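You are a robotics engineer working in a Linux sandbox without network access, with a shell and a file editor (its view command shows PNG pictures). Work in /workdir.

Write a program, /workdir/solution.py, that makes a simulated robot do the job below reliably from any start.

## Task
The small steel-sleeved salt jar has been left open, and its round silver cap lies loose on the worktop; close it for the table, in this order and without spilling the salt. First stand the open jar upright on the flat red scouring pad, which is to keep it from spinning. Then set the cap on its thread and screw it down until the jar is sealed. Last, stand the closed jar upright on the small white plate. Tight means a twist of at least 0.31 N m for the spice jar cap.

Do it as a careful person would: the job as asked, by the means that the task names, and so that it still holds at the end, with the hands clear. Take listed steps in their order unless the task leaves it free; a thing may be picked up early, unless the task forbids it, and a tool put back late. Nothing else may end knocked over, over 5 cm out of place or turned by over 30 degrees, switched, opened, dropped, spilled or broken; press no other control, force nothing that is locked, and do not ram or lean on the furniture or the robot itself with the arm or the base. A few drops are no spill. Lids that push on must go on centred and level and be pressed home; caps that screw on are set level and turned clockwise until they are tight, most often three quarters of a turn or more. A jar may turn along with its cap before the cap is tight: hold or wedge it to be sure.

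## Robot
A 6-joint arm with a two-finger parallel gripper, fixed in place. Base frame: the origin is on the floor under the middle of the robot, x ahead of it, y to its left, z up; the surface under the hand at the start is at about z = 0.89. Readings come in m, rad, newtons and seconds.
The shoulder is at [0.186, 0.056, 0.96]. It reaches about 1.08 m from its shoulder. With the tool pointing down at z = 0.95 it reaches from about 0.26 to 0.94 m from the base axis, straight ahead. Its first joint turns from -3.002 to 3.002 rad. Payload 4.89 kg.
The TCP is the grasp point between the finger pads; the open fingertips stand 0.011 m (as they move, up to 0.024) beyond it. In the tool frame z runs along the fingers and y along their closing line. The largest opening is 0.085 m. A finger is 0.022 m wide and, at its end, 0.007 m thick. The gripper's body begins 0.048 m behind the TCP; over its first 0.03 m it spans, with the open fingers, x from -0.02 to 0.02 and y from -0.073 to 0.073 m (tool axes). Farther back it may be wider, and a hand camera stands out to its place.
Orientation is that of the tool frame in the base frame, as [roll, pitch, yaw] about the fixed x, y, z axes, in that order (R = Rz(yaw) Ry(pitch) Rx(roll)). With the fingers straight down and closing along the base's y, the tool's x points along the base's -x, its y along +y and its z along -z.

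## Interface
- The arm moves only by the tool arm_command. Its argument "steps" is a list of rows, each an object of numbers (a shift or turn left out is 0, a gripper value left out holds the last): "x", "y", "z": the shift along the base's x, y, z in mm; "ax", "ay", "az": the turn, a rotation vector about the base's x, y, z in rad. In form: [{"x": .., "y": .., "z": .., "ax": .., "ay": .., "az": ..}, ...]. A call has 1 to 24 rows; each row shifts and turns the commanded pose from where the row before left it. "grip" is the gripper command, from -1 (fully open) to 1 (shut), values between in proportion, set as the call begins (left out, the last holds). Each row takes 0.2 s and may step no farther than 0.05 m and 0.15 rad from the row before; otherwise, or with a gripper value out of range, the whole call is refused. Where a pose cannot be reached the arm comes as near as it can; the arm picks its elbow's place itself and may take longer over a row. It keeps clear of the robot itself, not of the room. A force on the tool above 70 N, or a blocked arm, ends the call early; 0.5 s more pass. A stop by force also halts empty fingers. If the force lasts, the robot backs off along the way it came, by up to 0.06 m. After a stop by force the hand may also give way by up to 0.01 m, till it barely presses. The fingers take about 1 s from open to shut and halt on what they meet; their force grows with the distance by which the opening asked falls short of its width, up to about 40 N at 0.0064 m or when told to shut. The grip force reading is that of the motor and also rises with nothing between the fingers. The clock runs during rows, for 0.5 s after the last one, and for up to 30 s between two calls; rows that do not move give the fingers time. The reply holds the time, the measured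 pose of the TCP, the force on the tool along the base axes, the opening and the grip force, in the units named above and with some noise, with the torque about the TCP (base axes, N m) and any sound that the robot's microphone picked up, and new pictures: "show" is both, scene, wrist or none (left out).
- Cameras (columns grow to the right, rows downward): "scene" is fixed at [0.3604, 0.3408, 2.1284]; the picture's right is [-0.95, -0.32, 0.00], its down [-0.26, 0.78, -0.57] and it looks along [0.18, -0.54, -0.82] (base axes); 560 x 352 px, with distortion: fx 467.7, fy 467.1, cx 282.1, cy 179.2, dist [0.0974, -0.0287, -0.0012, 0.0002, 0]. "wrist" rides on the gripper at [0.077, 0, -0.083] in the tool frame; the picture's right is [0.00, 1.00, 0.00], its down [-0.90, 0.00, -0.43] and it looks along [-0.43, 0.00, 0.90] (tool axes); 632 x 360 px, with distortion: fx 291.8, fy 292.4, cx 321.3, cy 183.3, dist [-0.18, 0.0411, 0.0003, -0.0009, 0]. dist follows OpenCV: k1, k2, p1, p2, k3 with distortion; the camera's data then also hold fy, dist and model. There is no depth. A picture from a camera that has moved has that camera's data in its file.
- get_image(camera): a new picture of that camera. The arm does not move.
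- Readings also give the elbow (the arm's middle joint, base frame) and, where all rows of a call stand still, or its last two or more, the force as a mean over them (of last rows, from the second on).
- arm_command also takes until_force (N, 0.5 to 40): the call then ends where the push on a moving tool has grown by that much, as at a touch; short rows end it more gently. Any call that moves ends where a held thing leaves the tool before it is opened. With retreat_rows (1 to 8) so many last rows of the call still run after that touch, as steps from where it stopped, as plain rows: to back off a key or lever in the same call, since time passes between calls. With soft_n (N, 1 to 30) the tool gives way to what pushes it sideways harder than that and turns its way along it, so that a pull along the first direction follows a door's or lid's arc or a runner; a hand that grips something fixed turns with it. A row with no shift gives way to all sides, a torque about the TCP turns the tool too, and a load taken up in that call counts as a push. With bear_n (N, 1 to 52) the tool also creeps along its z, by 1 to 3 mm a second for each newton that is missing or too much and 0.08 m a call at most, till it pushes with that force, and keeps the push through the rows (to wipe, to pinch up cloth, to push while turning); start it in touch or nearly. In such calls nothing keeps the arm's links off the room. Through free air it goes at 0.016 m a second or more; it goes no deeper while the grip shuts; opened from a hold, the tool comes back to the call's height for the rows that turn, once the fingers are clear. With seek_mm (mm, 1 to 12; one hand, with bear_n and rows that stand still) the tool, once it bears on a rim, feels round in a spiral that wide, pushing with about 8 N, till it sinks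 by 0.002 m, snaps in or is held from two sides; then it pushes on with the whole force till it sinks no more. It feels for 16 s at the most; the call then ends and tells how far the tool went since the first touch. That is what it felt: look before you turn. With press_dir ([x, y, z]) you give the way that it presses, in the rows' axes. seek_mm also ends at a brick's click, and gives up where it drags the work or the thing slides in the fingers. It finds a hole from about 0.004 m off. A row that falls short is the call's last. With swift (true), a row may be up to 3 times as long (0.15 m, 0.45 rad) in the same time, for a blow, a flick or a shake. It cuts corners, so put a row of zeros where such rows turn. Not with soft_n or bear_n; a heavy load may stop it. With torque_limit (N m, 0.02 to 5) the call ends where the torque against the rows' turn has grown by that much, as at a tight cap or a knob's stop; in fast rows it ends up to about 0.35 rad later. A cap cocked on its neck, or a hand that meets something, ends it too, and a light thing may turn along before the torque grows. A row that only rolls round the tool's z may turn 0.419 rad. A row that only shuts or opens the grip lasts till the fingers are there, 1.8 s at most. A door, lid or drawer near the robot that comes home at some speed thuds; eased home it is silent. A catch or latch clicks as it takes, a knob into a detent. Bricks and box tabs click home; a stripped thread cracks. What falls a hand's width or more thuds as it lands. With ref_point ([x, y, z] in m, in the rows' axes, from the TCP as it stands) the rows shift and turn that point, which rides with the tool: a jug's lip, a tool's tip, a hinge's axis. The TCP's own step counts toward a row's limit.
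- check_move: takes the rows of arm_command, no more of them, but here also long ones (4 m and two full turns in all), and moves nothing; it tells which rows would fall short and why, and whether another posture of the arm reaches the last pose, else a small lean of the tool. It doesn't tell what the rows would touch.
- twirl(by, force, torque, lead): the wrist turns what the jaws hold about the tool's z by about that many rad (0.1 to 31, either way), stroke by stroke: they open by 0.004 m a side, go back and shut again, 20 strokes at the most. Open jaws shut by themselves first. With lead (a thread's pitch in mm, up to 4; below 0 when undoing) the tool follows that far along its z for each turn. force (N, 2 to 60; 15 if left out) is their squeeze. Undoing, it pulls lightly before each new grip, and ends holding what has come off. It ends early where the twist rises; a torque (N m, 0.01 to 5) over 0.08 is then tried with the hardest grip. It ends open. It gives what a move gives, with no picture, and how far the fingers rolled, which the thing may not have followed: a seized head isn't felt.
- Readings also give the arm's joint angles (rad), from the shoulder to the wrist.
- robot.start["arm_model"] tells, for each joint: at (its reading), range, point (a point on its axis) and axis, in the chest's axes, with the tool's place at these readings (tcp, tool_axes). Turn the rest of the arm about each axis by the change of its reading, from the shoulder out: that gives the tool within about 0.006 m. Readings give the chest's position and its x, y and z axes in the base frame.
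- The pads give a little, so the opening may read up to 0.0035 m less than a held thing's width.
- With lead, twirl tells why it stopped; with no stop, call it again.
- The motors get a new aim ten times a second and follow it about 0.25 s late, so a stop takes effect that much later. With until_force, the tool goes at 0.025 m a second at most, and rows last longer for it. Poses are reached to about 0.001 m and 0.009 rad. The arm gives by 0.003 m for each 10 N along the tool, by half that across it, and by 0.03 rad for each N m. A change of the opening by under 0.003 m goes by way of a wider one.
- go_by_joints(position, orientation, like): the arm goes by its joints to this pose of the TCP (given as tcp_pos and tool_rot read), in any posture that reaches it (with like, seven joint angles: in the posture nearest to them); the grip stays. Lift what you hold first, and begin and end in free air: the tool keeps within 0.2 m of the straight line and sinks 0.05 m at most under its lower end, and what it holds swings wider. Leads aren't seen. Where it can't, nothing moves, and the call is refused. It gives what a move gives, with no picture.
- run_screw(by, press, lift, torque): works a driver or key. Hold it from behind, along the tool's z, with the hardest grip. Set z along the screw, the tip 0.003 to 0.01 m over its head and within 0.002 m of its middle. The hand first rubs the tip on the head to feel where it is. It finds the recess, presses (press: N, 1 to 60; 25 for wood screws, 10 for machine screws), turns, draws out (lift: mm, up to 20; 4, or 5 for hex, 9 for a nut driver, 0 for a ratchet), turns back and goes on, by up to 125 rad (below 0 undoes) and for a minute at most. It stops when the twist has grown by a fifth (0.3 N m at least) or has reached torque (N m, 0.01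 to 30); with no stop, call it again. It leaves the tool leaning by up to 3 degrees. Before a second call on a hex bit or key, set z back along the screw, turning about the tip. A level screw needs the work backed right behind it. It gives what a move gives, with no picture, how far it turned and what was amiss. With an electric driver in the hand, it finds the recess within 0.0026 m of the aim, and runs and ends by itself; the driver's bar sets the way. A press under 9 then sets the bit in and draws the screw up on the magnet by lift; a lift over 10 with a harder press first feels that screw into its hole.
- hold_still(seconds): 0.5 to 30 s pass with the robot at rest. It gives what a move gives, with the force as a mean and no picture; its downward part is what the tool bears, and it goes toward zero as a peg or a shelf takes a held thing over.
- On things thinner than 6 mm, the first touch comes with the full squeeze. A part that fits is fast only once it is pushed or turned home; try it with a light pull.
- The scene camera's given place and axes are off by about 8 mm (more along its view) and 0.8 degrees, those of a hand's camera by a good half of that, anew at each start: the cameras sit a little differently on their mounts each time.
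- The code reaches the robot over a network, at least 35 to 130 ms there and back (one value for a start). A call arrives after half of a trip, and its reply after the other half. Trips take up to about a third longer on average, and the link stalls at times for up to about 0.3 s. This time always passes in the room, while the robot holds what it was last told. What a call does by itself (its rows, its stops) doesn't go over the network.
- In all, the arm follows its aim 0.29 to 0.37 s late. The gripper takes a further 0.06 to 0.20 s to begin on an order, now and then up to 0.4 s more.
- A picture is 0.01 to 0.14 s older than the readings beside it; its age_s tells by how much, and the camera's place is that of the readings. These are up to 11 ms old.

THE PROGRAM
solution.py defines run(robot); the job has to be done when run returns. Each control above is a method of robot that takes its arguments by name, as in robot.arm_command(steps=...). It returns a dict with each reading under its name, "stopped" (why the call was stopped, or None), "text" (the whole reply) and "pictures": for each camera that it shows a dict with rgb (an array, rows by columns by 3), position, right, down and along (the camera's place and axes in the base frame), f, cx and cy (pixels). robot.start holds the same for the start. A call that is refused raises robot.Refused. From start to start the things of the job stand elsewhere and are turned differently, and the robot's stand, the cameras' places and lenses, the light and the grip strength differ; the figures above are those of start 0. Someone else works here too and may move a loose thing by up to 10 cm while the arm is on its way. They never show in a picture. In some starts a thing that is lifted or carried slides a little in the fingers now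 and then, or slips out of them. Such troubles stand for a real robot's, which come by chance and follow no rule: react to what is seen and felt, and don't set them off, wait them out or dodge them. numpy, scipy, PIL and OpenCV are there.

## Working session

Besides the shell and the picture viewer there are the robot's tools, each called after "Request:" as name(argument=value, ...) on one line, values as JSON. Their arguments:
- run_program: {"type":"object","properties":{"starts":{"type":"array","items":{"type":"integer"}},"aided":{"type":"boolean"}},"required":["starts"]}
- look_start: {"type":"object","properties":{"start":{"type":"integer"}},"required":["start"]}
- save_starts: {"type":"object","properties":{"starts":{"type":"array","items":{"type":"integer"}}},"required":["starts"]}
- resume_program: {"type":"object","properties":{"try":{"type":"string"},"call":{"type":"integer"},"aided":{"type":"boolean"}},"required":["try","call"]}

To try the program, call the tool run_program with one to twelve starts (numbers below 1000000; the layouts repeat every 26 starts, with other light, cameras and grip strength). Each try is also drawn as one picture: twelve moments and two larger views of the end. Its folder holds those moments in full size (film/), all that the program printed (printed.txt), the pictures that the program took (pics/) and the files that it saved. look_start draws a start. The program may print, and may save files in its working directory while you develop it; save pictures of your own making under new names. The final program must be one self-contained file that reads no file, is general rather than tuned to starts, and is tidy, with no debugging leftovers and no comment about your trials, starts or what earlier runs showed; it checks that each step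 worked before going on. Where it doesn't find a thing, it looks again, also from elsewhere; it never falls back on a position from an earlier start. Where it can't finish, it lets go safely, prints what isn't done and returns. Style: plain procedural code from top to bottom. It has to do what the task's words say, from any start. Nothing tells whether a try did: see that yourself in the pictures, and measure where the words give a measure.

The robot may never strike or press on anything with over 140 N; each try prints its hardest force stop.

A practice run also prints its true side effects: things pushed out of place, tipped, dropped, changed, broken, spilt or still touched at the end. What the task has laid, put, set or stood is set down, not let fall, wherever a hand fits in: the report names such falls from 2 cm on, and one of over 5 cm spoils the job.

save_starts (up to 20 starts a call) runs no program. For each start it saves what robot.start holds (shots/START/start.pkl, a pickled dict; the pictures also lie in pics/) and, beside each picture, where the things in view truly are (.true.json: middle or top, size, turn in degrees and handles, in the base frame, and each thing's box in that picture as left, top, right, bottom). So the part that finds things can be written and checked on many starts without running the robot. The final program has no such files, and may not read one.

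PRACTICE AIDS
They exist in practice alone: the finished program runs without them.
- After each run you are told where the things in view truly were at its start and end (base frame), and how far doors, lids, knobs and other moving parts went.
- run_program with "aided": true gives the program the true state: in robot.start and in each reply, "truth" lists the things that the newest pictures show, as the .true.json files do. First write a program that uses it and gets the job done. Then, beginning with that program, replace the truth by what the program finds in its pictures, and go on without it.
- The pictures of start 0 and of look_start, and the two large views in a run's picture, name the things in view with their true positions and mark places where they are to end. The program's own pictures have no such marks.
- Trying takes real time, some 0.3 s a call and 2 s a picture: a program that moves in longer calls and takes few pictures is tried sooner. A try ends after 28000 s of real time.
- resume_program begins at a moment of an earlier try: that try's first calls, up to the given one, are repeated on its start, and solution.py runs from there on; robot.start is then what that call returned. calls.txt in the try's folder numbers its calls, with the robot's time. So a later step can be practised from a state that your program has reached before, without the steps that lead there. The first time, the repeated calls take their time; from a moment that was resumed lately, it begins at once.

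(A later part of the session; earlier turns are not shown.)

```bash
cd /workdir; wc dev/main.py; cat dev/main.py
```

```text
  843  4608 35511 dev/main.py
"""Closes the salt jar: stands it on the red pad, screws its cap on and stands it on the white plate."""

import cv2
import numpy as np
from scipy.optimize import least_squares
from scipy.spatial.transform import Rotation

UP = np.array([0.0, 0.0, 1.0])
LEVEL = np.array([1.0, 1.0, 0.0])
PIVOT = np.array([0.06, 0.0, 0.0])  # the axis of the arm's first joint
DOWN = np.pi / 2                    # dip of the fingers when they work from above
SLANT = np.radians(42)              # dip of the fingers when they hold the jar

WORKTOP = 0.89
PAD_TOP = WORKTOP + 0.009
PAD_HALF = np.array([0.075, 0.05])
PLATE_FLOOR = WORKTOP + 0.006
PLATE_RIM = WORKTOP + 0.02
JAR_HEIGHT = 0.096
CAP_HEIGHT = 0.015
FREE_DEPTH = 0.37                   # utensils hang over the worktop farther in than this
TIGHT = 0.38                        # N m, with a margin over the 0.31 that seals the jar
PRESS = 46                          # N, so that the pad holds the jar against that twist

state = {}


class Stuck(Exception):
    """The job can't go on."""


# Geometry

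def flat(angle):
    return np.array([np.cos(angle), np.sin(angle), 0.0])


def frame(angle):
    return np.column_stack([flat(angle), flat(angle + np.pi / 2), UP])


def wrap(angle):
    return (angle + np.pi) % (2 * np.pi) - np.pi


def bearing(place, origin=PIVOT):
    return np.arctan2(place[1] - origin[1], place[0] - origin[0])


def apart(place, other=PIVOT):
    return np.hypot(place[0] - other[0], place[1] - other[1])


def at_height(place, z):
    return np.array([place[0], place[1], z])


def cells(count, step):
    """A level square of points round the origin."""
    return np.moveaxis(np.mgrid[-count:count + 1, -count:count + 1, 0:1][..., 0], 0, -1) * step


def depth(place):
    """How far a place lies behind the worktop's front edge."""
    return (place * LEVEL) @ flat(state["inward"]) - state["front"]


def support(place):
    """The height of what lies under a place."""
    pad, plate = state["pad"], state["plate"]
    if np.all(np.abs((place - pad) @ frame(pad[2]))[:2] < PAD_HALF):
        return PAD_TOP
    if plate is not None and apart(place, plate) < 0.09:
        return PLATE_FLOOR if apart(place, plate) < 0.06 else PLATE_RIM
    return WORKTOP


def even_under(place):
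    """Whether the jar or the cap would stand level at a place."""
    return len({support(place + 0.032 * flat(angle)) for angle in np.arange(0, 2 * np.pi, 0.4)}) == 1


def room_to_stand(place):
    """Whether the jar may be stood at a place on its way."""
    return even_under(place) and depth(place) < 0.52 and (state["cap"] is None or apart(place, state["cap"]) > 0.12)


# The arm

def tcp():
    return np.array(state["reply"]["tcp_pos"])


def tool_axes():
    return Rotation.from_euler("xyz", state["reply"]["tool_rot"]).as_matrix()


def axes_for(heading, dip):
    along = flat(heading) * np.cos(dip) - UP * np.sin(dip)
    across = flat(heading + np.pi / 2)
    return np.column_stack([np.cross(across, along), across, along])


def attitude():
    """Heading and dip of the fingers. The heading isn't wrapped: it tells how far the wrist is wound."""
    axes, joints = tool_axes(), state["reply"]["joint angles"]
    wound = joints[0] - joints[-1]
    heading = wound + wrap(np.arctan2(-axes[0, 1], axes[1, 1]) - wound)
    return heading, np.arctan2(-axes[2, 2], axes[:, 2] @ flat(heading))


def slant_heading(place):
    """The heading for a slanted hand at a place: outward, or sideways where the wrist lacks room."""
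    reach = apart(place)
    return bearing(place) - np.arccos(np.clip((reach ** 2 + 0.18 ** 2 - 0.42 ** 2) / (0.36 * reach), -1, 1))


def command(robot, rows, **options):
    """Runs rows and returns why they were stopped, or an empty string."""
    state["reply"] = robot.arm_command(steps=rows, **options)
    return state["reply"]["stopped"] or ""


def move(robot, position, heading=None, dip=None, step=0.04, within=0.003, **options):
    """Goes to a pose in a straight line. Returns False if a held thing was lost or a touch was felt."""
    goal = np.array([now if asked is None else asked for now, asked in zip(attitude(), (heading, dip))])
    if dip is None:
        goal[1] = state["dip"]
    state["dip"] = goal[1]
    for attempt in range(3):
        shift, start, axes = position - tcp(), np.array(attitude()), tool_axes()
        turn = np.linalg.norm(goal - start)
        if attempt and np.linalg.norm(shift) < within and turn < 0.02:
            break
        count = int(max(np.linalg.norm(shift) / step, turn / (3 * step))) + 1
        rows = []
        for between in np.linspace(start, goal, count + 1)[1:]:
            roll = Rotation.from_matrix(axes_for(*between) @ axes.T).as_rotvec()
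            rows.append(dict(zip(("x", "y", "z", "ax", "ay", "az"), np.r_[1000 * shift / count, roll].tolist())))
            axes = axes_for(*between)
        rows.append({})
        for first in range(0, len(rows), 24):
            stop = command(robot, rows[first:first + 24], **options)
            if "left the tool" in stop or "as was asked" in stop:
                return False
            if stop:
                raise Stuck("the arm was stopped: " + stop)
            if np.linalg.norm(state["reply"]["ft_force"]) > 12:
                return False
    return True


def grip(robot, opening):
    command(robot, [{}], grip=float(np.clip(1 - 2 * opening / 0.085, -1, 1)))


def holding():
    return 0.042 < state["reply"]["opening"] < 0.055 and state["reply"]["grasp_force"] > 10


def held_at(offset):
    """The place that lies at (ahead, left, up) from the TCP."""
    return tcp() + offset @ frame(attitude()[0]).T


def offset_of(place):
    """The reverse of held_at, for a thing that the fingers have centred."""
    return (place - tcp()) @ frame(attitude()[0]) * [1, 0, 1]


def touch_down(robot, travel, force=3):
    """Lowers the hand gently. Returns True if it met something."""
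    return "force" in command(robot, [{"z": -1.5}] * min(24, int(travel / 0.0015) + 1), until_force=force)


def lay_down(robot):
    """Lowers the hand till what it holds rests on something."""
    for _ in range(5):
        if touch_down(robot, 0.034) or not holding():
            break


def back_off(robot):
    """Opens the slanted hand and draws it back and up."""
    behind = -flat(attitude()[0])
    grip(robot, 0.066)
    move(robot, tcp() + 0.045 * behind + 0.025 * UP, step=0.03, within=0.01)
    move(robot, at_height(tcp() + 0.03 * behind, 1.06), within=0.01)


def rise(robot):
    """Takes the empty hand out from under what hangs, to a height where it passes over the things."""
    out = max(0.0, depth(tcp()) - FREE_DEPTH - 0.03) * flat(state["inward"])
    if tcp()[2] < 1.05 or out.any():
        move(robot, at_height(tcp() - out, max(tcp()[2], 1.06)))


# Pictures

def project(view, points):
    local = (np.float32(points) - np.float32(view["origin"])) @ np.float32(view["axes"])
    x, y = np.moveaxis(local[..., :2] / np.maximum(local[..., 2:], 1e-3), -1, 0)
    k1, k2, p1, p2, k3 = map(float, view["dist"])
    r = np.minimum(x * x + y * y, 2.5)
    gain = 1 + r * (k1 + r * (k2 + r * k3))
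    u = view["cx"] + view["f"] * (x * gain + 2 * p1 * x * y + p2 * (r + 2 * x * x))
    v = view["cy"] + view["fy"] * (y * gain + 2 * p2 * x * y + p1 * (r + 2 * y * y))
    return np.float32(np.stack([u, v], -1))


def rays(view, pixels):
    """Lines of sight through pixels, in the camera's axes."""
    lens = np.array([[view["f"], 0, view["cx"]], [0, view["fy"], view["cy"]], [0, 0, 1]])
    pixels = np.float64(pixels).reshape(-1, 1, 2)
    xy = cv2.undistortPointsIter(pixels, lens, np.float64(view["dist"]), None, None, (3, 30, 1e-6))[:, 0]
    return np.c_[xy, np.ones(len(xy))]


def on_level(view, sight, z):
    """Where lines of sight meet a level plane. Those that miss it end far away."""
    way = sight @ view["axes"].T
    return view["origin"] + way * (z - view["origin"][2]) / np.minimum(way[:, 2:], -1e-3)


def sample(image, pixels):
    parts = np.array_split(pixels, len(pixels) // 30000 + 1)
    return np.concatenate([cv2.remap(np.float32(image), part, None, cv2.INTER_LINEAR) for part in parts])


def blur(image, sigma):
    return cv2.GaussianBlur(image, (0, 0), sigma)


def remounted(view, mount):
    turn = Rotation.from_rotvec(mount[3:]).as_matrix()
    return dict(view, origin=view["origin"] + view["axes"] @ mount[:3], axes=view["axes"] @ turn)


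def mask_fingers(view):
    half = state["reply"]["opening"] / 2
    tip = np.sqrt(0.0575 ** 2 - (half - 0.0057) ** 2) - 0.031
    profile = ((half - 0.002, tip), (half + 0.01, tip), (half - 0.002, tip - 0.052),
               (half + 0.028, tip - 0.047), (0.068, -0.06))
    for side in (-1, 1):
        corners = np.array([(x, side * y, z) for x in (-0.013, 0.013) for y, z in profile])
        pixels = np.int32(project(view, tcp() + corners @ tool_axes().T))
        cv2.fillConvexPoly(view["clear"], cv2.convexHull(pixels), 0)


def look(robot, camera="wrist"):
    """Takes a picture and prepares the maps that the finders use."""
    picture = robot.get_image(camera=camera)["pictures"][camera]
    rgb = np.float32(picture["rgb"])
    grey = rgb.mean(2)
    view = dict(picture, grey=grey, origin=np.array(picture["position"]),
                axes=np.column_stack([picture["right"], picture["down"], picture["along"]]),
                clear=np.pad(np.ones(np.subtract(grey.shape, 4), np.uint8), 2))
    if camera == "wrist":
        view = remounted(view, state["mount"])
        mask_fingers(view)
    clear = view["clear"]

    # Edges as strength and doubled angle, so that light-to-dark and dark-to-light count alike.
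    smooth = blur(np.log(rgb + 25), 0.9)
    gx, gy = (cv2.Sobel(smooth, cv2.CV_32F, *order) / 8 for order in ((1, 0), (0, 1)))
    size = np.sqrt((gx * gx + gy * gy).mean(2)) + 1e-6
    weight = clear / (size * (size + 0.008))
    view["edges"] = np.dstack([(gx * gx - gy * gy).mean(2) * weight, (2 * gx * gy).mean(2) * weight, clear])

    red, green, blue = np.moveaxis(blur(rgb, 0.8), -1, 0)
    view["red"] = clear * (np.minimum(red - 2 * green + blue, red - blue) > 0.16 * (red + green + blue + 30))

    # The worktop sets the picture's white: "pale" is what resembles it.
    low, view["white"] = np.percentile(grey[clear > 0], [70, 88])
    tint = blur(rgb, 1.5)
    tint /= tint.sum(2, keepdims=True) + 1
    usual = np.median(tint[(grey >= low) & (grey <= view["white"])], 0)
    view["pale"] = clear * (grey > 0.6 * view["white"]) * (np.abs(tint - usual).sum(2) < 0.08)
    return view


# Round things. An outline is a list of (radius, height, angle from the camera's side, runs upright).

def arc(radius, height, half_angle, count):
    return [(radius, height, angle, 0) for angle in np.linspace(-half_angle, half_angle, 2 * count + 1)[1::2]]


def sides(*profile):
    return [(radius, height, angle, 1) for radius, height in profile for angle in (-1.43, 1.43)]


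def outline_points(view, bases, outline):
    radius, height, angle, upright = np.float32(outline).T
    toward = np.float32(view["origin"] - bases)
    angle = np.arctan2(toward[:, 1:2], toward[:, :1]) + angle
    cos, sin = np.cos(angle), np.sin(angle)
    points = np.float32(bases)[:, None] + np.stack([radius * cos, radius * sin, height + 0 * cos], -1)
    return points, np.stack([-sin * (1 - upright), cos * (1 - upright), upright + 0 * cos], -1)


def values(view, image, bases, outline):
    return sample(image, project(view, outline_points(view, bases, outline)[0]))


def outline_fit(view, bases, outline):
    """For each base, the share of the outline's visible part that runs along edges of the picture."""
    points, tangents = outline_points(view, bases, outline)
    pixels = project(view, points)
    du, dv = np.moveaxis(project(view, points + 0.002 * tangents) - pixels, -1, 0)
    cos2, sin2, seen = np.moveaxis(sample(view["edges"], pixels), -1, 0)
    strength = np.hypot(cos2, sin2) + 1e-6
    along = (cos2 * (dv * dv - du * du) - 2 * sin2 * du * dv) / ((du * du + dv * dv + 1e-9) * strength)
    return (strength * np.maximum(along, 0) ** 6).sum(1) / np.maximum(seen.sum(1), 0.7 * len(outline))


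def ramp(value, zero, one):
    return np.clip((value - zero) / (one - zero), 0, 1)


def like_salt_jar(view, bases):
    """Grey grains under a plain sleeve; peppercorns are far darker."""
    foot = [point for height in (0.009, 0.013, 0.017, 0.021) for point in arc(0.022, height, 0.9, 8)]
    sleeve = [point for height in (0.034, 0.046, 0.058, 0.07) for point in arc(0.024, height, 0.9, 6)]
    grain = np.abs(blur(view["grey"], 0.6) - blur(view["grey"], 2))
    foot_tone, sleeve_tone, foot_grain, sleeve_grain = (
        np.percentile(values(view, image, bases, part), 75, axis=1) + 0.1
        for image in (view["grey"], grain) for part in (foot, sleeve))
    ratio = foot_tone / sleeve_tone
    return (ramp(ratio, 0.32, 0.42) * ramp(ratio, 1.0, 0.8) * ramp(foot_grain / foot_tone, 0.04, 0.08)
            * ramp(sleeve_grain / sleeve_tone, 0.055, 0.025))


def like_cap(view, bases):
    """Polished steel, with glints and dark reflections, lying in the open."""
    top = [point for radius in (0.004, 0.008, 0.012, 0.016, 0.02) for point in arc(radius, 0.014, np.pi, 16)]
    tones = values(view, view["grey"], bases, top)
    around = values(view, view["pale"] | view["red"] | 1 - view["clear"], bases, arc(0.045, 0, np.pi, 24))
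    return (ramp(tones.max(1) / view["white"], 0.8, 1.0) * ramp(tones.std(1) / (tones.mean(1) + 1), 0.06, 0.12)
            * ramp(around.mean(1), 0.3, 0.6))


def like_plate(view, bases):
    dish = arc(0.05, 0.008, np.pi, 16) + arc(0.075, 0.014, np.pi, 24)
    pale, seen = (values(view, view[name], bases, dish).sum(1) for name in ("pale", "clear"))
    return ramp(pale / (seen + 1), 0.3, 0.65)


LOW_SLEEVE = arc(0.0253, 0.026, 1.1, 14) + sides((0.0251, 0.03), (0.0242, 0.04), (0.0233, 0.05), (0.0227, 0.06))
HIGH_SLEEVE = arc(0.0234, 0.094, 1.1, 6) + sides((0.0224, 0.07), (0.0227, 0.08), (0.0233, 0.09))
JAR = dict(outline=LOW_SLEEVE + HIGH_SLEEVE, least=0.44, looks=like_salt_jar)
MOUTH = dict(outline=arc(0.0234, 0.094, np.pi, 48), least=0.5, looks=None)
CAP = dict(outline=arc(0.0251, 0.0112, np.pi, 32) + arc(0.025, 0.002, 1.2, 8), least=0.45, looks=like_cap)
PLATE = dict(outline=arc(0.089, 0.02, np.pi, 48), least=0.42, looks=like_plate)


def sharpen(view, thing, base, span):
    """Shifts a base to where the thing's outline fits best."""
    for count, step in ((18, span / 18), (8, span / 90)):
        bases = base + cells(count, step).reshape(-1, 3)
        fits = outline_fit(view, bases, thing["outline"])
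        base = bases[fits.argmax()]
    return base, fits.max()


def find(view, thing, level, near=None):
    """The middle of a thing's foot, if the picture shows it standing at that level; else None."""
    height = np.median([point[1] for point in thing["outline"]])
    rows, columns = view["grey"].shape
    bases = on_level(view, rays(view, np.mgrid[0:columns:2, 0:rows:2].reshape(2, -1).T), level + height)
< truncated lines 372-482 >
...es
        yield finder(look(robot, "scene"), None)
        for view in outlooks(robot, (0.55, 0.8, 0.38)):
            yield finder(view, None)

    for clue in clues():
        found = None if clue is None else finder(look_towards(robot, clue), clue)
        if found is not None:
            return found
    raise Stuck(f"the {name} wasn't found")


def find_worktop(robot):
    """Finds the front edge, which tells which way the wall lies and where the hand has headroom."""
    for turn in (0.0, -0.6, 0.6, -1.2, 1.2):
        move(robot, at_height(PIVOT + 0.37 * flat(turn), 1.19), turn, DOWN, within=0.01)
        edge = find_front_edge(look(robot))
        if edge is not None:
            state["inward"], state["front"] = edge
            return
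    raise Stuck("the worktop's edge wasn't found")


def calibrate(robot):
    """Looks at the pad from several sides, and fits its pose together with the wrist camera's mount."""
    for _ in range(3):
        pad = locate(robot, "red pad", find_pad)
        over = pad * LEVEL - max(0.0, depth(pad) - FREE_DEPTH + 0.04) * flat(state["inward"])
        views = [look(robot)]
        for turn, back, z in ((1.3, 0.02, 1.08), (0.0, -0.01, 1.0), (-1.5, 0.02, 1.08)):
            heading = bearing(over) + turn
            move(robot, at_height(over - back * flat(heading), z), heading, DOWN, within=0.01)
            views.append(look(robot))
        if any(find_pad(view, pad) is None for view in views):
            continue
        borders = [pad_border(view) for view in views]

        def misfits(x):
            return [border_misfit(remounted(view, x[3:9]), border, x[:3]) - x[9]
                    for view, border in zip(views, borders)]

        fit = least_squares(lambda x: np.concatenate(misfits(x) + [x[3:9] / 0.01]), np.r_[pad, np.zeros(7)],
                            loss="soft_l1", f_scale=0.5, x_scale=[1] * 9 + [100])
        if max(np.median(np.abs(part)) for part in misfits(fit.x)) < 1.0 and np.abs(fit.x[3:9]).max() < 0.03:
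            state["pad"], state["mount"] = fit.x[:3], fit.x[3:9]
            return
    raise Stuck("the red pad couldn't be measured")


# Moving the jar

def sight_jar(robot):
    """Finds the upright jar from in front. Returns the heading to take it at."""
    def clues():
        yield state["jar"]
        for view in outlooks(robot, (0.9, 0.65, 0.45)):
            yield find(view, JAR, WORKTOP)

    for clue in clues():
        if clue is not None:
            rise(robot)
            heading = slant_heading(clue)
            back = np.clip(apart(clue) - 0.5, 0.12, 0.22)
            move(robot, at_height(clue - back * flat(heading), 1.06), heading, np.radians(50), within=0.01)
            view = look(robot)
            jar = find(view, JAR, support(clue), clue)
            if jar is not None:
                state["jar"] = jar
                return clear_heading(view, jar)
    raise Stuck("the salt jar wasn't found standing upright")


def take_jar(robot, heading):
    """Grips the jar's waist from the side. Returns its foot's offset from the TCP, or None."""
    grip(robot, 0.061)
    for back, height, step in ((0.1, 0.122, 0.04), (0.05, 0.074, 0.03), (0.008, 0.064, 0.012)):
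        jar = at_height(state["jar"], support(state["jar"]))
        move(robot, jar - back * flat(heading) + height * UP, heading, SLANT, step, 0.002)
        found = find(look(robot), JAR, jar[2], jar)
        if found is None:
            return None
        state["jar"] = found
        if apart(found, jar) > 0.005 + back / 5:
            return None
    grip(robot, 0)
    return offset_of(found) if holding() else None


def without_jar(view, foot):
    """The view with the held jar blanked out."""
    rims = [foot + 0.028 * flat(angle) + height * UP for angle in np.arange(0, 6.3, 0.3) for height in (0, 0.09)]
    keep = cv2.fillConvexPoly(view["clear"].copy(), cv2.convexHull(np.int32(project(view, rims))), 0)
    return dict(view, clear=keep, edges=view["edges"] * keep[..., None], pale=view["pale"] * keep,
                red=view["red"] * keep)


def next_stop(foot, place):
    """A short step of the jar's foot towards a place, first away from the things along the wall."""
    way = (place - foot) * LEVEL if depth(foot) < 0.51 else (0.49 - depth(foot)) * flat(state["inward"])
    return foot + way / np.ceil(np.linalg.norm(way) / 0.07)


def carry(robot, offset, aim, height):
    """Carries the held jar, low and slowly, to where aim points, and sets it down. Returns where it is.

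    aim takes a picture and returns the place for the jar's foot, and whether the picture showed it.
    The jar is set down early if it slides far in the fingers, and is taken back if the place isn't seen.
    """
    gripped, home, unseen, going_back = offset, held_at(offset), 0, False
    move(robot, at_height(tcp(), height - offset[2]), step=0.006)
    if depth(home) > 0.5:
        move(robot, tcp() - 0.04 * flat(attitude()[0]), step=0.008, until_force=1.5)
    for _ in range(40):
        if not holding():
            return held_at(offset)
        view = look(robot)
        offset = find_held(view, LOW_SLEEVE, offset, 0.035)
        foot = held_at(offset)
        place, seen = (home, True) if going_back else aim(without_jar(view, foot))
        unseen = 0 if seen else unseen + 1
        if apart(foot, place) < 0.005:
            if unseen < 2:
                break
            going_back = True
        elif offset[2] < gripped[2] - 0.016 and room_to_stand(foot):
            break
        elif foot[2] < height - 0.005:
            move(robot, at_height(tcp(), height - offset[2]), step=0.006)
        else:
            goal = at_height(next_stop(foot, place), height)
            heading = slant_heading(goal)
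            if not move(robot, goal - frame(heading) @ offset, heading, step=0.008, until_force=1.5):
                height += 0.005
    set_down(robot, offset, support(held_at(offset)))
    return held_at(offset)


def set_down(robot, offset, level):
    """Lowers the held jar till it stands."""
    move(robot, at_height(tcp(), min(tcp()[2], level + 0.008 - offset[2])), step=0.006)
    if not touch_down(robot, 0.024) and holding():
        raise Stuck("the jar met nothing to stand on")


def stand_jar(robot, survey, aim, height, arrived):
    """Moves the jar till pictures show it upright where it belongs."""
    for _ in range(9):
        survey(robot)
        heading = sight_jar(robot)
        if arrived(state["jar"]):
            return
        offset = take_jar(robot, heading)
        if offset is not None:
            state["jar"] = carry(robot, offset, aim, height)
        back_off(robot)
    raise Stuck("the jar couldn't be put in its place")


def survey_pad(robot):
    state["pad"] = locate(robot, "red pad", find_pad, state["pad"])


def aim_at_pad(view):
    """The pad's middle, or a spot nearer the front edge if the hand has no headroom there."""
    found = find_pad(view, state["pad"])
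    if found is not None:
        state["pad"] = found
    pad = state["pad"]
    inward = flat(state["inward"]) @ frame(pad[2])
    farthest = np.r_[PAD_HALF - 0.032, 0] * np.clip(2 * inward, -1, 1)
    share = np.clip((depth(pad) - FREE_DEPTH) / (farthest @ inward), 0, 1)
    return at_height(pad - share * frame(pad[2]) @ farthest, PAD_TOP), found is not None


def on_pad(jar):
    pad = state["pad"]
    return np.all(np.abs((jar - pad) @ frame(pad[2]))[:2] < PAD_HALF - 0.024)


def find_plate(view, near):
    return find(view, PLATE, WORKTOP, near)


def survey_plate(robot):
    state["plate"] = locate(robot, "white plate", find_plate, state["plate"])


def aim_at_plate(view):
    """The plate's middle. Its rim shows only from close by, and so faintly that a move needs better proof."""
    plate, found = state["plate"], None
    if apart(tcp(), plate) < 0.17:
        found = find(view, dict(PLATE, least=0.22), WORKTOP, plate)
    if found is not None and apart(found, plate) > 0.012:
        found = find(view, dict(PLATE, least=0.36), WORKTOP, plate)
    if found is not None:
        state["plate"] = found
    return at_height(state["plate"], PLATE_FLOOR), found is not None


def on_plate(jar):
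    return apart(jar, state["plate"]) < 0.025


# The cap

def cap_level(place):
    """The height of what a cap would lie on at a place: the jar's mouth, the pad or the worktop."""
    jar = state["jar"]
    return jar[2] + JAR_HEIGHT + 0.001 if jar is not None and apart(place, jar) < 0.025 else support(place)


def find_cap(view, near):
    return find(view, CAP, WORKTOP if near is None else cap_level(near), near)


def capping_heading():
    """The heading to start turning at: along the wall, with the camera passing on the open side."""
    return min(state["inward"] + np.pi / 2, bearing(state["jar"]) + 2.3)


def take_cap(robot):
    """Grips the cap from above. Returns its foot's offset from the TCP, or None."""
    jar = state["jar"]
    cap = state["cap"] = locate(robot, "cap", find_cap, state["cap"], jar)
    heading = bearing(jar, cap) if 0.025 < apart(cap, jar) < 0.19 else capping_heading()
    heading = bearing(cap) + np.clip(wrap(heading - bearing(cap) + 0.3) - 0.3, -2.9, 2.4)
    grip(robot, 0.066)
    for height in (0.16, 0.065):
        cap = at_height(cap, cap_level(cap))
        move(robot, cap + height * UP, heading, DOWN)
        found = find_cap(look(robot), cap)
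        if found is None or apart(found, cap) > 0.015:
            return None
        cap = found
    move(robot, cap + 0.0235 * UP, heading, step=0.015, within=0.001, until_force=5)
    grip(robot, 0)
    return offset_of(cap) if holding() else None


def bring_cap(robot, offset):
    """Carries the held cap over the jar's mouth. Returns its offset then, or None.

    The cap is put back if the jar doesn't stand where it stood.
    """
    jar, home, home_heading, heading = state["jar"], tcp(), attitude()[0], capping_heading()
    over = jar[2] + JAR_HEIGHT + 0.016 - offset[2]
    beside = jar + min(0.17, apart(home, jar)) * flat(bearing(home, jar))
    for stop in (home + 0.02 * UP, at_height(beside, home[2] + 0.02), at_height(beside, over)):
        if not move(robot, stop, step=0.025, within=0.006):
            return None
    for away, higher in ((0.052, 0), (0.06, 0.03)):
        if not move(robot, at_height(jar + away * flat(heading), over + higher), heading):
            return None
        view = look(robot)
        mouth = find(view, MOUTH, PAD_TOP, jar)
        if mouth is not None and apart(mouth, jar) < 0.012:
            state["jar"], offset = mouth, find_held(view, CAP["outline"], offset, 0.012)
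            above = mouth + (JAR_HEIGHT + 0.011) * UP - frame(heading) @ offset
            arrived = (move(robot, at_height(above, tcp()[2]), heading, step=0.02)
                       and move(robot, above, heading, step=0.01, within=0.0012))
            return offset if arrived and holding() else None
    if move(robot, at_height(home, tcp()[2]), home_heading) and move(robot, home + 0.012 * UP, step=0.02):
        touch_down(robot, 0.02)
    return None


def start_thread(robot):
    """Fetches the cap, sets it on the jar and gives it half a turn. Returns True if it got that far."""
    offset = take_cap(robot)
    if offset is not None:
        offset = bring_cap(robot, offset)
    seated = offset is not None and touch_down(robot, 0.02) and holding()
    if seated:
        middle = (frame(attitude()[0]) @ offset * LEVEL).tolist()
        command(robot, [{}] + [{"az": -0.135}] * 23, bear_n=8, torque_limit=0.3, ref_point=middle)
    elif holding():
        lay_down(robot)
    state["cap"] = tcp()
    grip(robot, 0.066)
    return seated


def press_and_turn(robot, turn, rows, torque):
    """Bears on the cap with the fingertips and turns it. Returns True if the twist rose to that torque."""
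    start = tcp()[2]
    command(robot, [{}] * 5, bear_n=PRESS)
    if tcp()[2] < start - 0.005:
        return False
    stop = command(robot, [{"az": -turn}] * rows, bear_n=PRESS, torque_limit=torque)
    return "torque" in stop and tcp()[2] > start - 0.005


def tighten(robot):
    """Screws the cap down with the fingertips on its top, which presses the jar into the pad.

    Returns True once it is tight. A cap that resists from the first moment has missed its thread.
    """
    heading, turned = capping_heading() - 0.3, 0.0
    for _ in range(5):
        jar = state["jar"]
        move(robot, at_height(tcp(), jar[2] + 0.155), dip=DOWN, step=0.02)
        move(robot, jar + 0.155 * UP, heading)
        cap = find(look(robot), dict(CAP, looks=None), cap_level(jar), jar)
        if cap is None or apart(cap, jar) > 0.02:
            return False
        grip(robot, 0.03)
        move(robot, cap + (CAP_HEIGHT + 0.03) * UP, heading, step=0.01, within=0.001)
        resists = touch_down(robot, 0.018, 4) and press_and_turn(robot, 0.1, 24, TIGHT)
        turned += heading - attitude()[0]
        tight = resists and turned > 0.5 and press_and_turn(robot, 0.03, 8, TIGHT - 0.02)
        if tcp()[2] < cap[2] + CAP_HEIGHT + 0.012:
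            grip(robot, 0.066)
        if command(robot, [{"z": 12}] * 3):
            command(robot, [{"z": 12}] * 3)
        grip(robot, 0.066)
        if resists and turned <= 0.5:
            return False
        state["jar"] = at_height(tcp(), jar[2])
        if tight:
            return True
    raise Stuck("the cap didn't get tight")


# The job

def let_go(robot):
    """Stands what the hand holds on whatever is under it, and takes the hand away."""
    if holding():
        lay_down(robot)
    if state["dip"] < np.radians(45):
        back_off(robot)
    else:
        grip(robot, 0.066)
    rise(robot)


def run(robot):
    state.update(reply=robot.start, dip=DOWN, mount=np.zeros(6), inward=0.0, front=np.inf,
                 pad=None, plate=None, cap=None, jar=None)
    steps = ["stand the jar on the pad", "screw the cap tight", "stand the jar on the plate", "take the hand away"]
    done = 0
    try:
        find_worktop(robot)
        calibrate(robot)
        state["cap"] = locate(robot, "cap", find_cap)
        for _ in range(7):
            done = 0
            stand_jar(robot, survey_pad, aim_at_pad, WORKTOP + CAP_HEIGHT + 0.009, on_pad)
            done = 1
            if start_thread(robot) and tighten(robot):
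                break
        else:
            raise Stuck("the cap couldn't be set on its thread")
        done, state["cap"] = 2, None
        stand_jar(robot, survey_plate, aim_at_plate, PLATE_RIM + 0.01, on_plate)
        done = 3
        rise(robot)
        print("The jar is closed and stands on the plate.")
    except (Stuck, robot.Refused) as trouble:
        print(f"Stopped, as {trouble}. Not done: {', '.join(steps[done:])}.")
        try:
            let_go(robot)
        except (Stuck, robot.Refused) as more:
            print(f"The hand couldn't be taken clear, as {more}.")
```

```bash
cd /workdir; cat dev/debug.py dev/build.sh dev/sum.py dev/h.py dev/ed.py; ls runs | tail -30
```

```text
# ---- development wrapper (not part of the final program)
import pickle, sys, time, traceback
def note(*a):
    with open('log.txt','a') as f: print(*a,file=f)
def r3(a,k=4): return None if a is None else ' '.join(f'{x:.{k}f}' for x in np.ravel(a))
TRUTH={}; COUNT=[0]
class Spy:
    def __init__(s,robot): s.robot=robot; s.Refused=robot.Refused; s.start=robot.start
    def truth(s,r):
        for t in r.get('truth') or []:
            n={'rock salt jar':'jar','scouring pad':'pad','side plate':'plate','spice jar cap':'cap','peppercorn jar':'pcorn'}.get(t['name'])
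            if n=='cap' and 'pcorn' in TRUTH and apart(t['centre'],TRUTH['pcorn']['centre'])<0.02: continue
            if n=='cap' and t['centre'][2]>0.98 and np.hypot(*t['centre'][:2])>0.92: continue
            if n:
                if n not in TRUTH or TRUTH[n]['centre']!=t['centre'] or TRUTH[n]['yaw']!=t['yaw']: note('    T',n,r3(t['centre'],3),t['yaw'],t['tilt'])
                TRUTH[n]=t
    def arm_command(s,steps,**o):
        r=s.robot.arm_command(steps=steps,**o); f=sys._getframe(2); who=f.f_code.co_name
        if who in('move','grip','touch_down'): who=f.f_back.f_code.co_name+'.'+who[0]
        heard=[l for l in r['text'].split('\n') if l.startswith('heard')]
        state['reply']=r
        note(f"{r['time_s']:.1f} {who} n{len(steps)} | {r3(r['tcp_pos'])} | {r3(attitude(),3)} | F {r3(r['ft_force'],1)} Tz {r['wrist_torque'][2]} w {r['opening']} g {r['grasp_force']} q7 {r['joint angles'][6]}",(r['stopped'] or '')[:70],*heard)
        return r
    def get_image(s,camera):
        r=s.robot.get_image(camera=camera); s.truth(r); COUNT[0]+=1; tag=sys._getframe(2).f_code.co_name
        p=dict(r['pictures'][camera]); p['rgb']=cv2.imencode('.png',p['rgb'])[1]
        pickle.dump(dict(pic=p,T=dict(TRUTH),state={k:v for k,v in state.items() if k!='reply'},camera=camera,r={k:v for k,v in state['reply'].items() if k not in('pictures','truth','text')}),open(f'{COUNT[0]:02d}_{tag}.pkl','wb'))
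        note('  pic',COUNT[0],tag,camera)
        return r
def traced(name):
    f=globals()[name]
    def g(*a,**k):
        out=f(*a,**k); kind=''
        if name=='find_held': kind='JAR' if a[1] is LOW_SLEEVE else 'CAP'
        if name in('find','sharpen'): kind=[n for n in('JAR','MOUTH','CAP','PLATE') if globals()[n]['outline'] is a[1]['outline']][0]
        if name=='sharpen': ALL.append(out); return out
        if name=='find': LAST[0]=max([f for b,f in ALL if out is None or b is out]+[0])
        if name=='find_held': LAST[0]=outline_fit(a[0],held_at(out)[None],a[1])[0]
        ALL.clear()
        note('    ',name,kind,r3(out),f'fit {LAST[0]:.2f}' if kind else '')
        return out
    globals()[name]=g
LAST=[0]; ALL=[]
for _n in('find','sharpen','find_held','find_pad','find_front_edge','clear_heading'): traced(_n)
_run=run
def run(robot):
    try: _run(Spy(robot))
    except Exception: print(traceback.format_exc()[-1500:])
    note('mount',r3(state['mount']))
cd /workdir/dev; cat main.py debug.py > ../solution.py
import sys,re,glob,numpy as np
def w(a): return (a+180)%360-180
for d in sorted(glob.glob(f'/workdir/runs/{sys.argv[1]}_start*'),key=lambda s:int(s.split('start')[-1])):
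    L=open(d+'/log.txt').read().split('\n'); T={}; ev=[]; ang=None; prev=None; pics=0; fits={}; last=0; tl={}
    for l in L:
        p=l.split()
        if not p: continue
        if p[0]=='T':
            v=[float(x) for x in p[2:7]]
            if p[1] in T and p[1] in('pad','plate','pcorn') and np.hypot(v[0]-T[p[1]][0],v[1]-T[p[1]][1])>0.006: ev.append(f'{p[1]} moved {1000*np.hypot(v[0]-T[p[1]][0],v[1]-T[p[1]][1]):.0f}mm@pic{pics+1}')
            if abs(v[4]-tl.get(p[1],0))>3: tl[p[1]]=v[4]; ev.append(f'{p[1]}-tilt{v[4]:.0f}@{pics+1}')
            T[p[1]]=v
        elif p[0]=='pic':
            pics=int(p[1]); tag=p[2]
            if 'cap' in T and 'jar' in T:
                rel=T['cap'][3]-T['jar'][3]
                if tag=='bring_cap': prev=rel; ang=0
                elif prev is not None:
                    dd=(prev-rel+20)%360-20; ang+=dd; prev=rel
        elif p[0] in('find','find_held'):
            k=(p[0][4:]+p[1]); f=float(p[-1]); none=p[2]=='None'
            fits.setdefault(k,[]).append(('x' if none else '')+f'{100*f:.0f}')
            if p[0]=='find_held' and p[1]=='JAR' and abs(float(p[4])+0.065-last)>0.004: last=float(p[4])+0.065; ev.append(f'slid{-1000*last:.0f}@{pics}')
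        elif p[0][0].isdigit():
            t=p[0]
            if p[1]=='take_jar.g' or p[1]=='take_cap.g':
                if float(l.split(' g ')[1].split()[0])>10: ev.append('G'+p[1][5]); last=0
            s=l.split('q7')[1].split(None,1)
            if len(s)>1:
                s=s[1]
                if 'changed by as much' in s and 'heard' not in s:
                    if p[1]=='carry.m': ev.append(f'touch@{pics}')
                    continue
                if 'torque grew' in s: ev.append('TQ'+re.search(r'row (\d+)',s).group(1)+(' heard' if 'heard' in s else '')); continue
                ev.append(f'[{t} {p[1]} {s[:60]}]')
    print(d.split('/')[-1],f't={t} pics={pics} ang={ang}',' '.join(ev))
    if len(sys.argv)>2: print('    ',' | '.join(k+' '+','.join(v) for k,v in fits.items()))
    pr=open(d+'/printed.txt').read().strip()
    if pr!='The jar is closed and stands on the plate.': print('    >>',pr[-600:])
import sys,glob,pickle,cv2,numpy as np,importlib
sys.path.insert(0,'/workdir/dev')
import main as M
class Fake:
    def __init__(s,p): s.p=p
    def get_image(s,camera): return {'pictures':{camera:s.p}}
def load(f):
    d=pickle.load(open(f,'rb')); p=dict(d['pic']); p['rgb']=cv2.imdecode(p['rgb'],1)
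    M.state.clear(); M.state.update(d['state'],reply=d['r'])
    return M.look(Fake(p),d['camera']),d
def files(batches,*tags):
    out=[]
    for b in batches.split(','):
        for t in tags: out+=glob.glob(f'/workdir/runs/{b}/[0-9]*_{t}.pkl' if '_' in b else f'/workdir/runs/{b}_start*/[0-9]*_{t}.pkl')
    return sorted(out)
def nm(f): return f.split('/')[-2].replace('_start','/')+'/'+f.split('/')[-1][:-4]
def peaks(view,thing,level,near=None,K=12,rad=0.14):
    height=np.median([p[1] for p in thing['outline']]); rows,cols=view['grey'].shape
    bases=M.on_level(view,M.rays(view,np.mgrid[0:cols:2,0:rows:2].reshape(2,-1).T),level+height)
    away=np.linalg.norm((bases-(M.PIVOT if near is None else near))*M.LEVEL,axis=1)
    bases=bases[(away<(1.05 if near is None else rad))&(bases[:,2]<level+height+1e-4)]-height*M.UP
    if not len(bases): return []
    fits=M.outline_fit(view,bases,thing['outline']); out=[]
    for _ in range(K):
        b=bases[fits.argmax()]
        if fits.max()<0.15: break
        fits[np.linalg.norm(bases-b,axis=1)<0.025]=0
        out.append(M.sharpen(view,thing,b,0.02*np.linalg.norm(b-view['origin'])))
    return out
s=open('/workdir/dev/main.py').read()
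def rep(a,b,n=1):
    global s
    assert s.count(a)==n,(s.count(a),a)
    s=s.replace(a,b)
def block(start,end,new):
    global s
    assert s.count(start)==1,(s.count(start),start)
    i=s.index(start); j=s.index(end,i); s=s[:i]+new+s[j:]
def save(): open('/workdir/dev/main.py','w').write(s)
015_start11
015_start12
015_start13
015_start2
015_start3
015_start4
015_start5
015_start6
015_start7
015_start8
015_start9
016_start0
016_start13
016_start6
016_start9
017_start0
018_start0
019_start0
020_start14
020_start15
020_start16
020_start17
020_start18
020_start19
020_start20
020_start21
020_start22
020_start23
020_start24
020_start9
```

```bash
cd /workdir; sed -n 335,450p dev/main.py
```

```text
    top = [point for radius in (0.004, 0.008, 0.012, 0.016, 0.02) for point in arc(radius, 0.014, np.pi, 16)]
    tones = values(view, view["grey"], bases, top)
    around = values(view, view["pale"] | view["red"] | 1 - view["clear"], bases, arc(0.045, 0, np.pi, 24))
    return (ramp(tones.max(1) / view["white"], 0.8, 1.0) * ramp(tones.std(1) / (tones.mean(1) + 1), 0.06, 0.12)
            * ramp(around.mean(1), 0.3, 0.6))


def like_plate(view, bases):
    dish = arc(0.05, 0.008, np.pi, 16) + arc(0.075, 0.014, np.pi, 24)
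    pale, seen = (values(view, view[name], bases, dish).sum(1) for name in ("pale", "clear"))
    return ramp(pale / (seen + 1), 0.3, 0.65)


LOW_SLEEVE = arc(0.0253, 0.026, 1.1, 14) + sides((0.0251, 0.03), (0.0242, 0.04), (0.0233, 0.05), (0.0227, 0.06))
HIGH_SLEEVE = arc(0.0234, 0.094, 1.1, 6) + sides((0.0224, 0.07), (0.0227, 0.08), (0.0233, 0.09))
JAR = dict(outline=LOW_SLEEVE + HIGH_SLEEVE, least=0.44, looks=like_salt_jar)
MOUTH = dict(outline=arc(0.0234, 0.094, np.pi, 48), least=0.5, looks=None)
CAP = dict(outline=arc(0.0251, 0.0112, np.pi, 32) + arc(0.025, 0.002, 1.2, 8), least=0.45, looks=like_cap)
PLATE = dict(outline=arc(0.089, 0.02, np.pi, 48), least=0.42, looks=like_plate)


def sharpen(view, thing, base, span):
    """Shifts a base to where the thing's outline fits best."""
    for count, step in ((18, span / 18), (8, span / 90)):
        bases = base + cells(count, step).reshape(-1, 3)
        fits = outline_fit(view, bases, thing["outline"])
        base = bases[fits.argmax()]
    return base, fits.max()


def find(view, thing, level, near=None):
    """The middle of a thing's foot, if the picture shows it standing at that level; else None."""
    height = np.median([point[1] for point in thing["outline"]])
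    rows, columns = view["grey"].shape
    bases = on_level(view, rays(view, np.mgrid[0:columns:2, 0:rows:2].reshape(2, -1).T), level + height)
    away = np.linalg.norm((bases - (PIVOT if near is None else near)) * LEVEL, axis=1)
    bases = bases[(away < (1.05 if near is None else 0.14)) & (bases[:, 2] < level + height + 1e-4)] - height * UP
    if not len(bases):
        return None
    fits = outline_fit(view, bases, thing["outline"])
    best, found = thing["least"], None
    for _ in range(40):
        if fits.max() < 0.7 * best:
            break
        peak = bases[fits.argmax()]
        fits[np.linalg.norm(bases - peak, axis=1) < 0.025] = 0
        base, fit = sharpen(view, thing, peak, 0.02 * np.linalg.norm(peak - view["origin"]))
        score = fit * thing["looks"](view, base[None])[0] if thing["looks"] else fit
        if score > best:
            best, found = score, base
    return found


def find_held(view, outline, offset, slide):
    """Where a held thing's foot is, as (ahead, left, up) from the TCP; it may have slid down from that offset."""
    offsets = offset - np.arange(-0.003, slide, 0.0005)[:, None] * UP
    fits = outline_fit(view, held_at(offsets), outline)
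    return offsets[fits.argmax()] if fits.max() > 0.33 else offset


# The pad and the worktop

def find_pad(view, near=None):
    """The pad's (x, y, yaw), or None. A pose given as near is kept if the picture agrees with it."""
    if near is None:
        count, _, stats, middles = cv2.connectedComponentsWithStats(view["red"])
        if count < 2:
            return None
        near = on_level(view, rays(view, middles[1 + stats[1:, 4].argmax()]), PAD_TOP)[0] * LEVEL
    plan, votes = cells(100, 0.002), 1.2 * view["red"] - 0.2 * view["clear"]
    votes = np.minimum(*(sample(votes, project(view, plan + at_height(near, z)))
                         for z in (WORKTOP + 0.002, PAD_TOP - 0.002)))
    yaws = near[2] + np.arange(0, np.pi, np.pi / 36)
    shapes = [np.all(np.abs(cells(46, 0.002) @ frame(yaw))[..., :2] < PAD_HALF, -1) for yaw in yaws]
    fits = np.array([cv2.filter2D(votes, -1, np.float32(shape / shape.sum())) for shape in shapes])
    turn, row, column = np.unravel_index(fits.argmax(), fits.shape)
    if fits.max() < 0.4:
        return None
    return near if fits[0, 100, 100] > fits.max() - 0.04 else at_height(near + plan[row, column], yaws[turn])


def pad_border(view):
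    """Lines of sight to the border of the largest red patch, where nothing cuts it off."""
    patches = cv2.findContours(view["red"], cv2.RETR_EXTERNAL, cv2.CHAIN_APPROX_NONE)[0]
    border = max(patches, key=len)[:, 0]
    return rays(view, border[cv2.erode(view["clear"], np.ones((5, 5)))[border[:, 1], border[:, 0]] > 0][::2])


def border_misfit(view, border, pad):
    """By how many pixels lines of sight pass outside the pad, a box with rounded corners."""
    gaps = []
    for z in (WORKTOP + 0.002, PAD_TOP - 0.002):
        out = np.abs((on_level(view, border, z) - pad) @ frame(pad[2]))[:, :2] - PAD_HALF + 0.007
        gaps.append(np.linalg.norm(np.maximum(out, 0), axis=1) + np.minimum(out.max(1), 0) - 0.007)
    return np.min(gaps, 0) * view["f"] / (view["origin"][2] - WORKTOP)


def find_front_edge(view):
    """The direction into the worktop and the distance of its front edge from the origin, or None."""
    best = (0, None)
    distances, along = np.arange(0.1, 0.6, 0.005), np.arange(-0.7, 0.7, 0.01)
    for inward in np.arange(-1.7, 1.7, 0.02):
        line = distances[:, None, None] * flat(inward) + along[:, None] * flat(inward + np.pi / 2) + WORKTOP * UP
        inside, outside = (project(view, line + side * 0.006 * flat(inward)) for side in (1, -1))
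        lengths = 0.01 * np.sum(sample(view["pale"], inside) * sample(view["clear"] - view["pale"], outside), 1)
        if lengths.max() > best[0]:
            best = (lengths.max(), (inward, distances[lengths.argmax()]))
    return best[1] if best[0] > 0.35 else None


def clear_heading(view, jar):
    """The heading at which the fingers pass the dark things that stand beside the jar."""
    plan = cells(30, 0.004)
    pixels = project(view, jar + plan + 0.012 * UP)
    dark = (sample(blur(view["grey"], 2), pixels) < 0.26 * view["white"]) & (sample(view["clear"], pixels) > 0.9)
    others = np.r_[plan[dark & (np.linalg.norm(plan, axis=-1) > 0.04)], [UP]]
```

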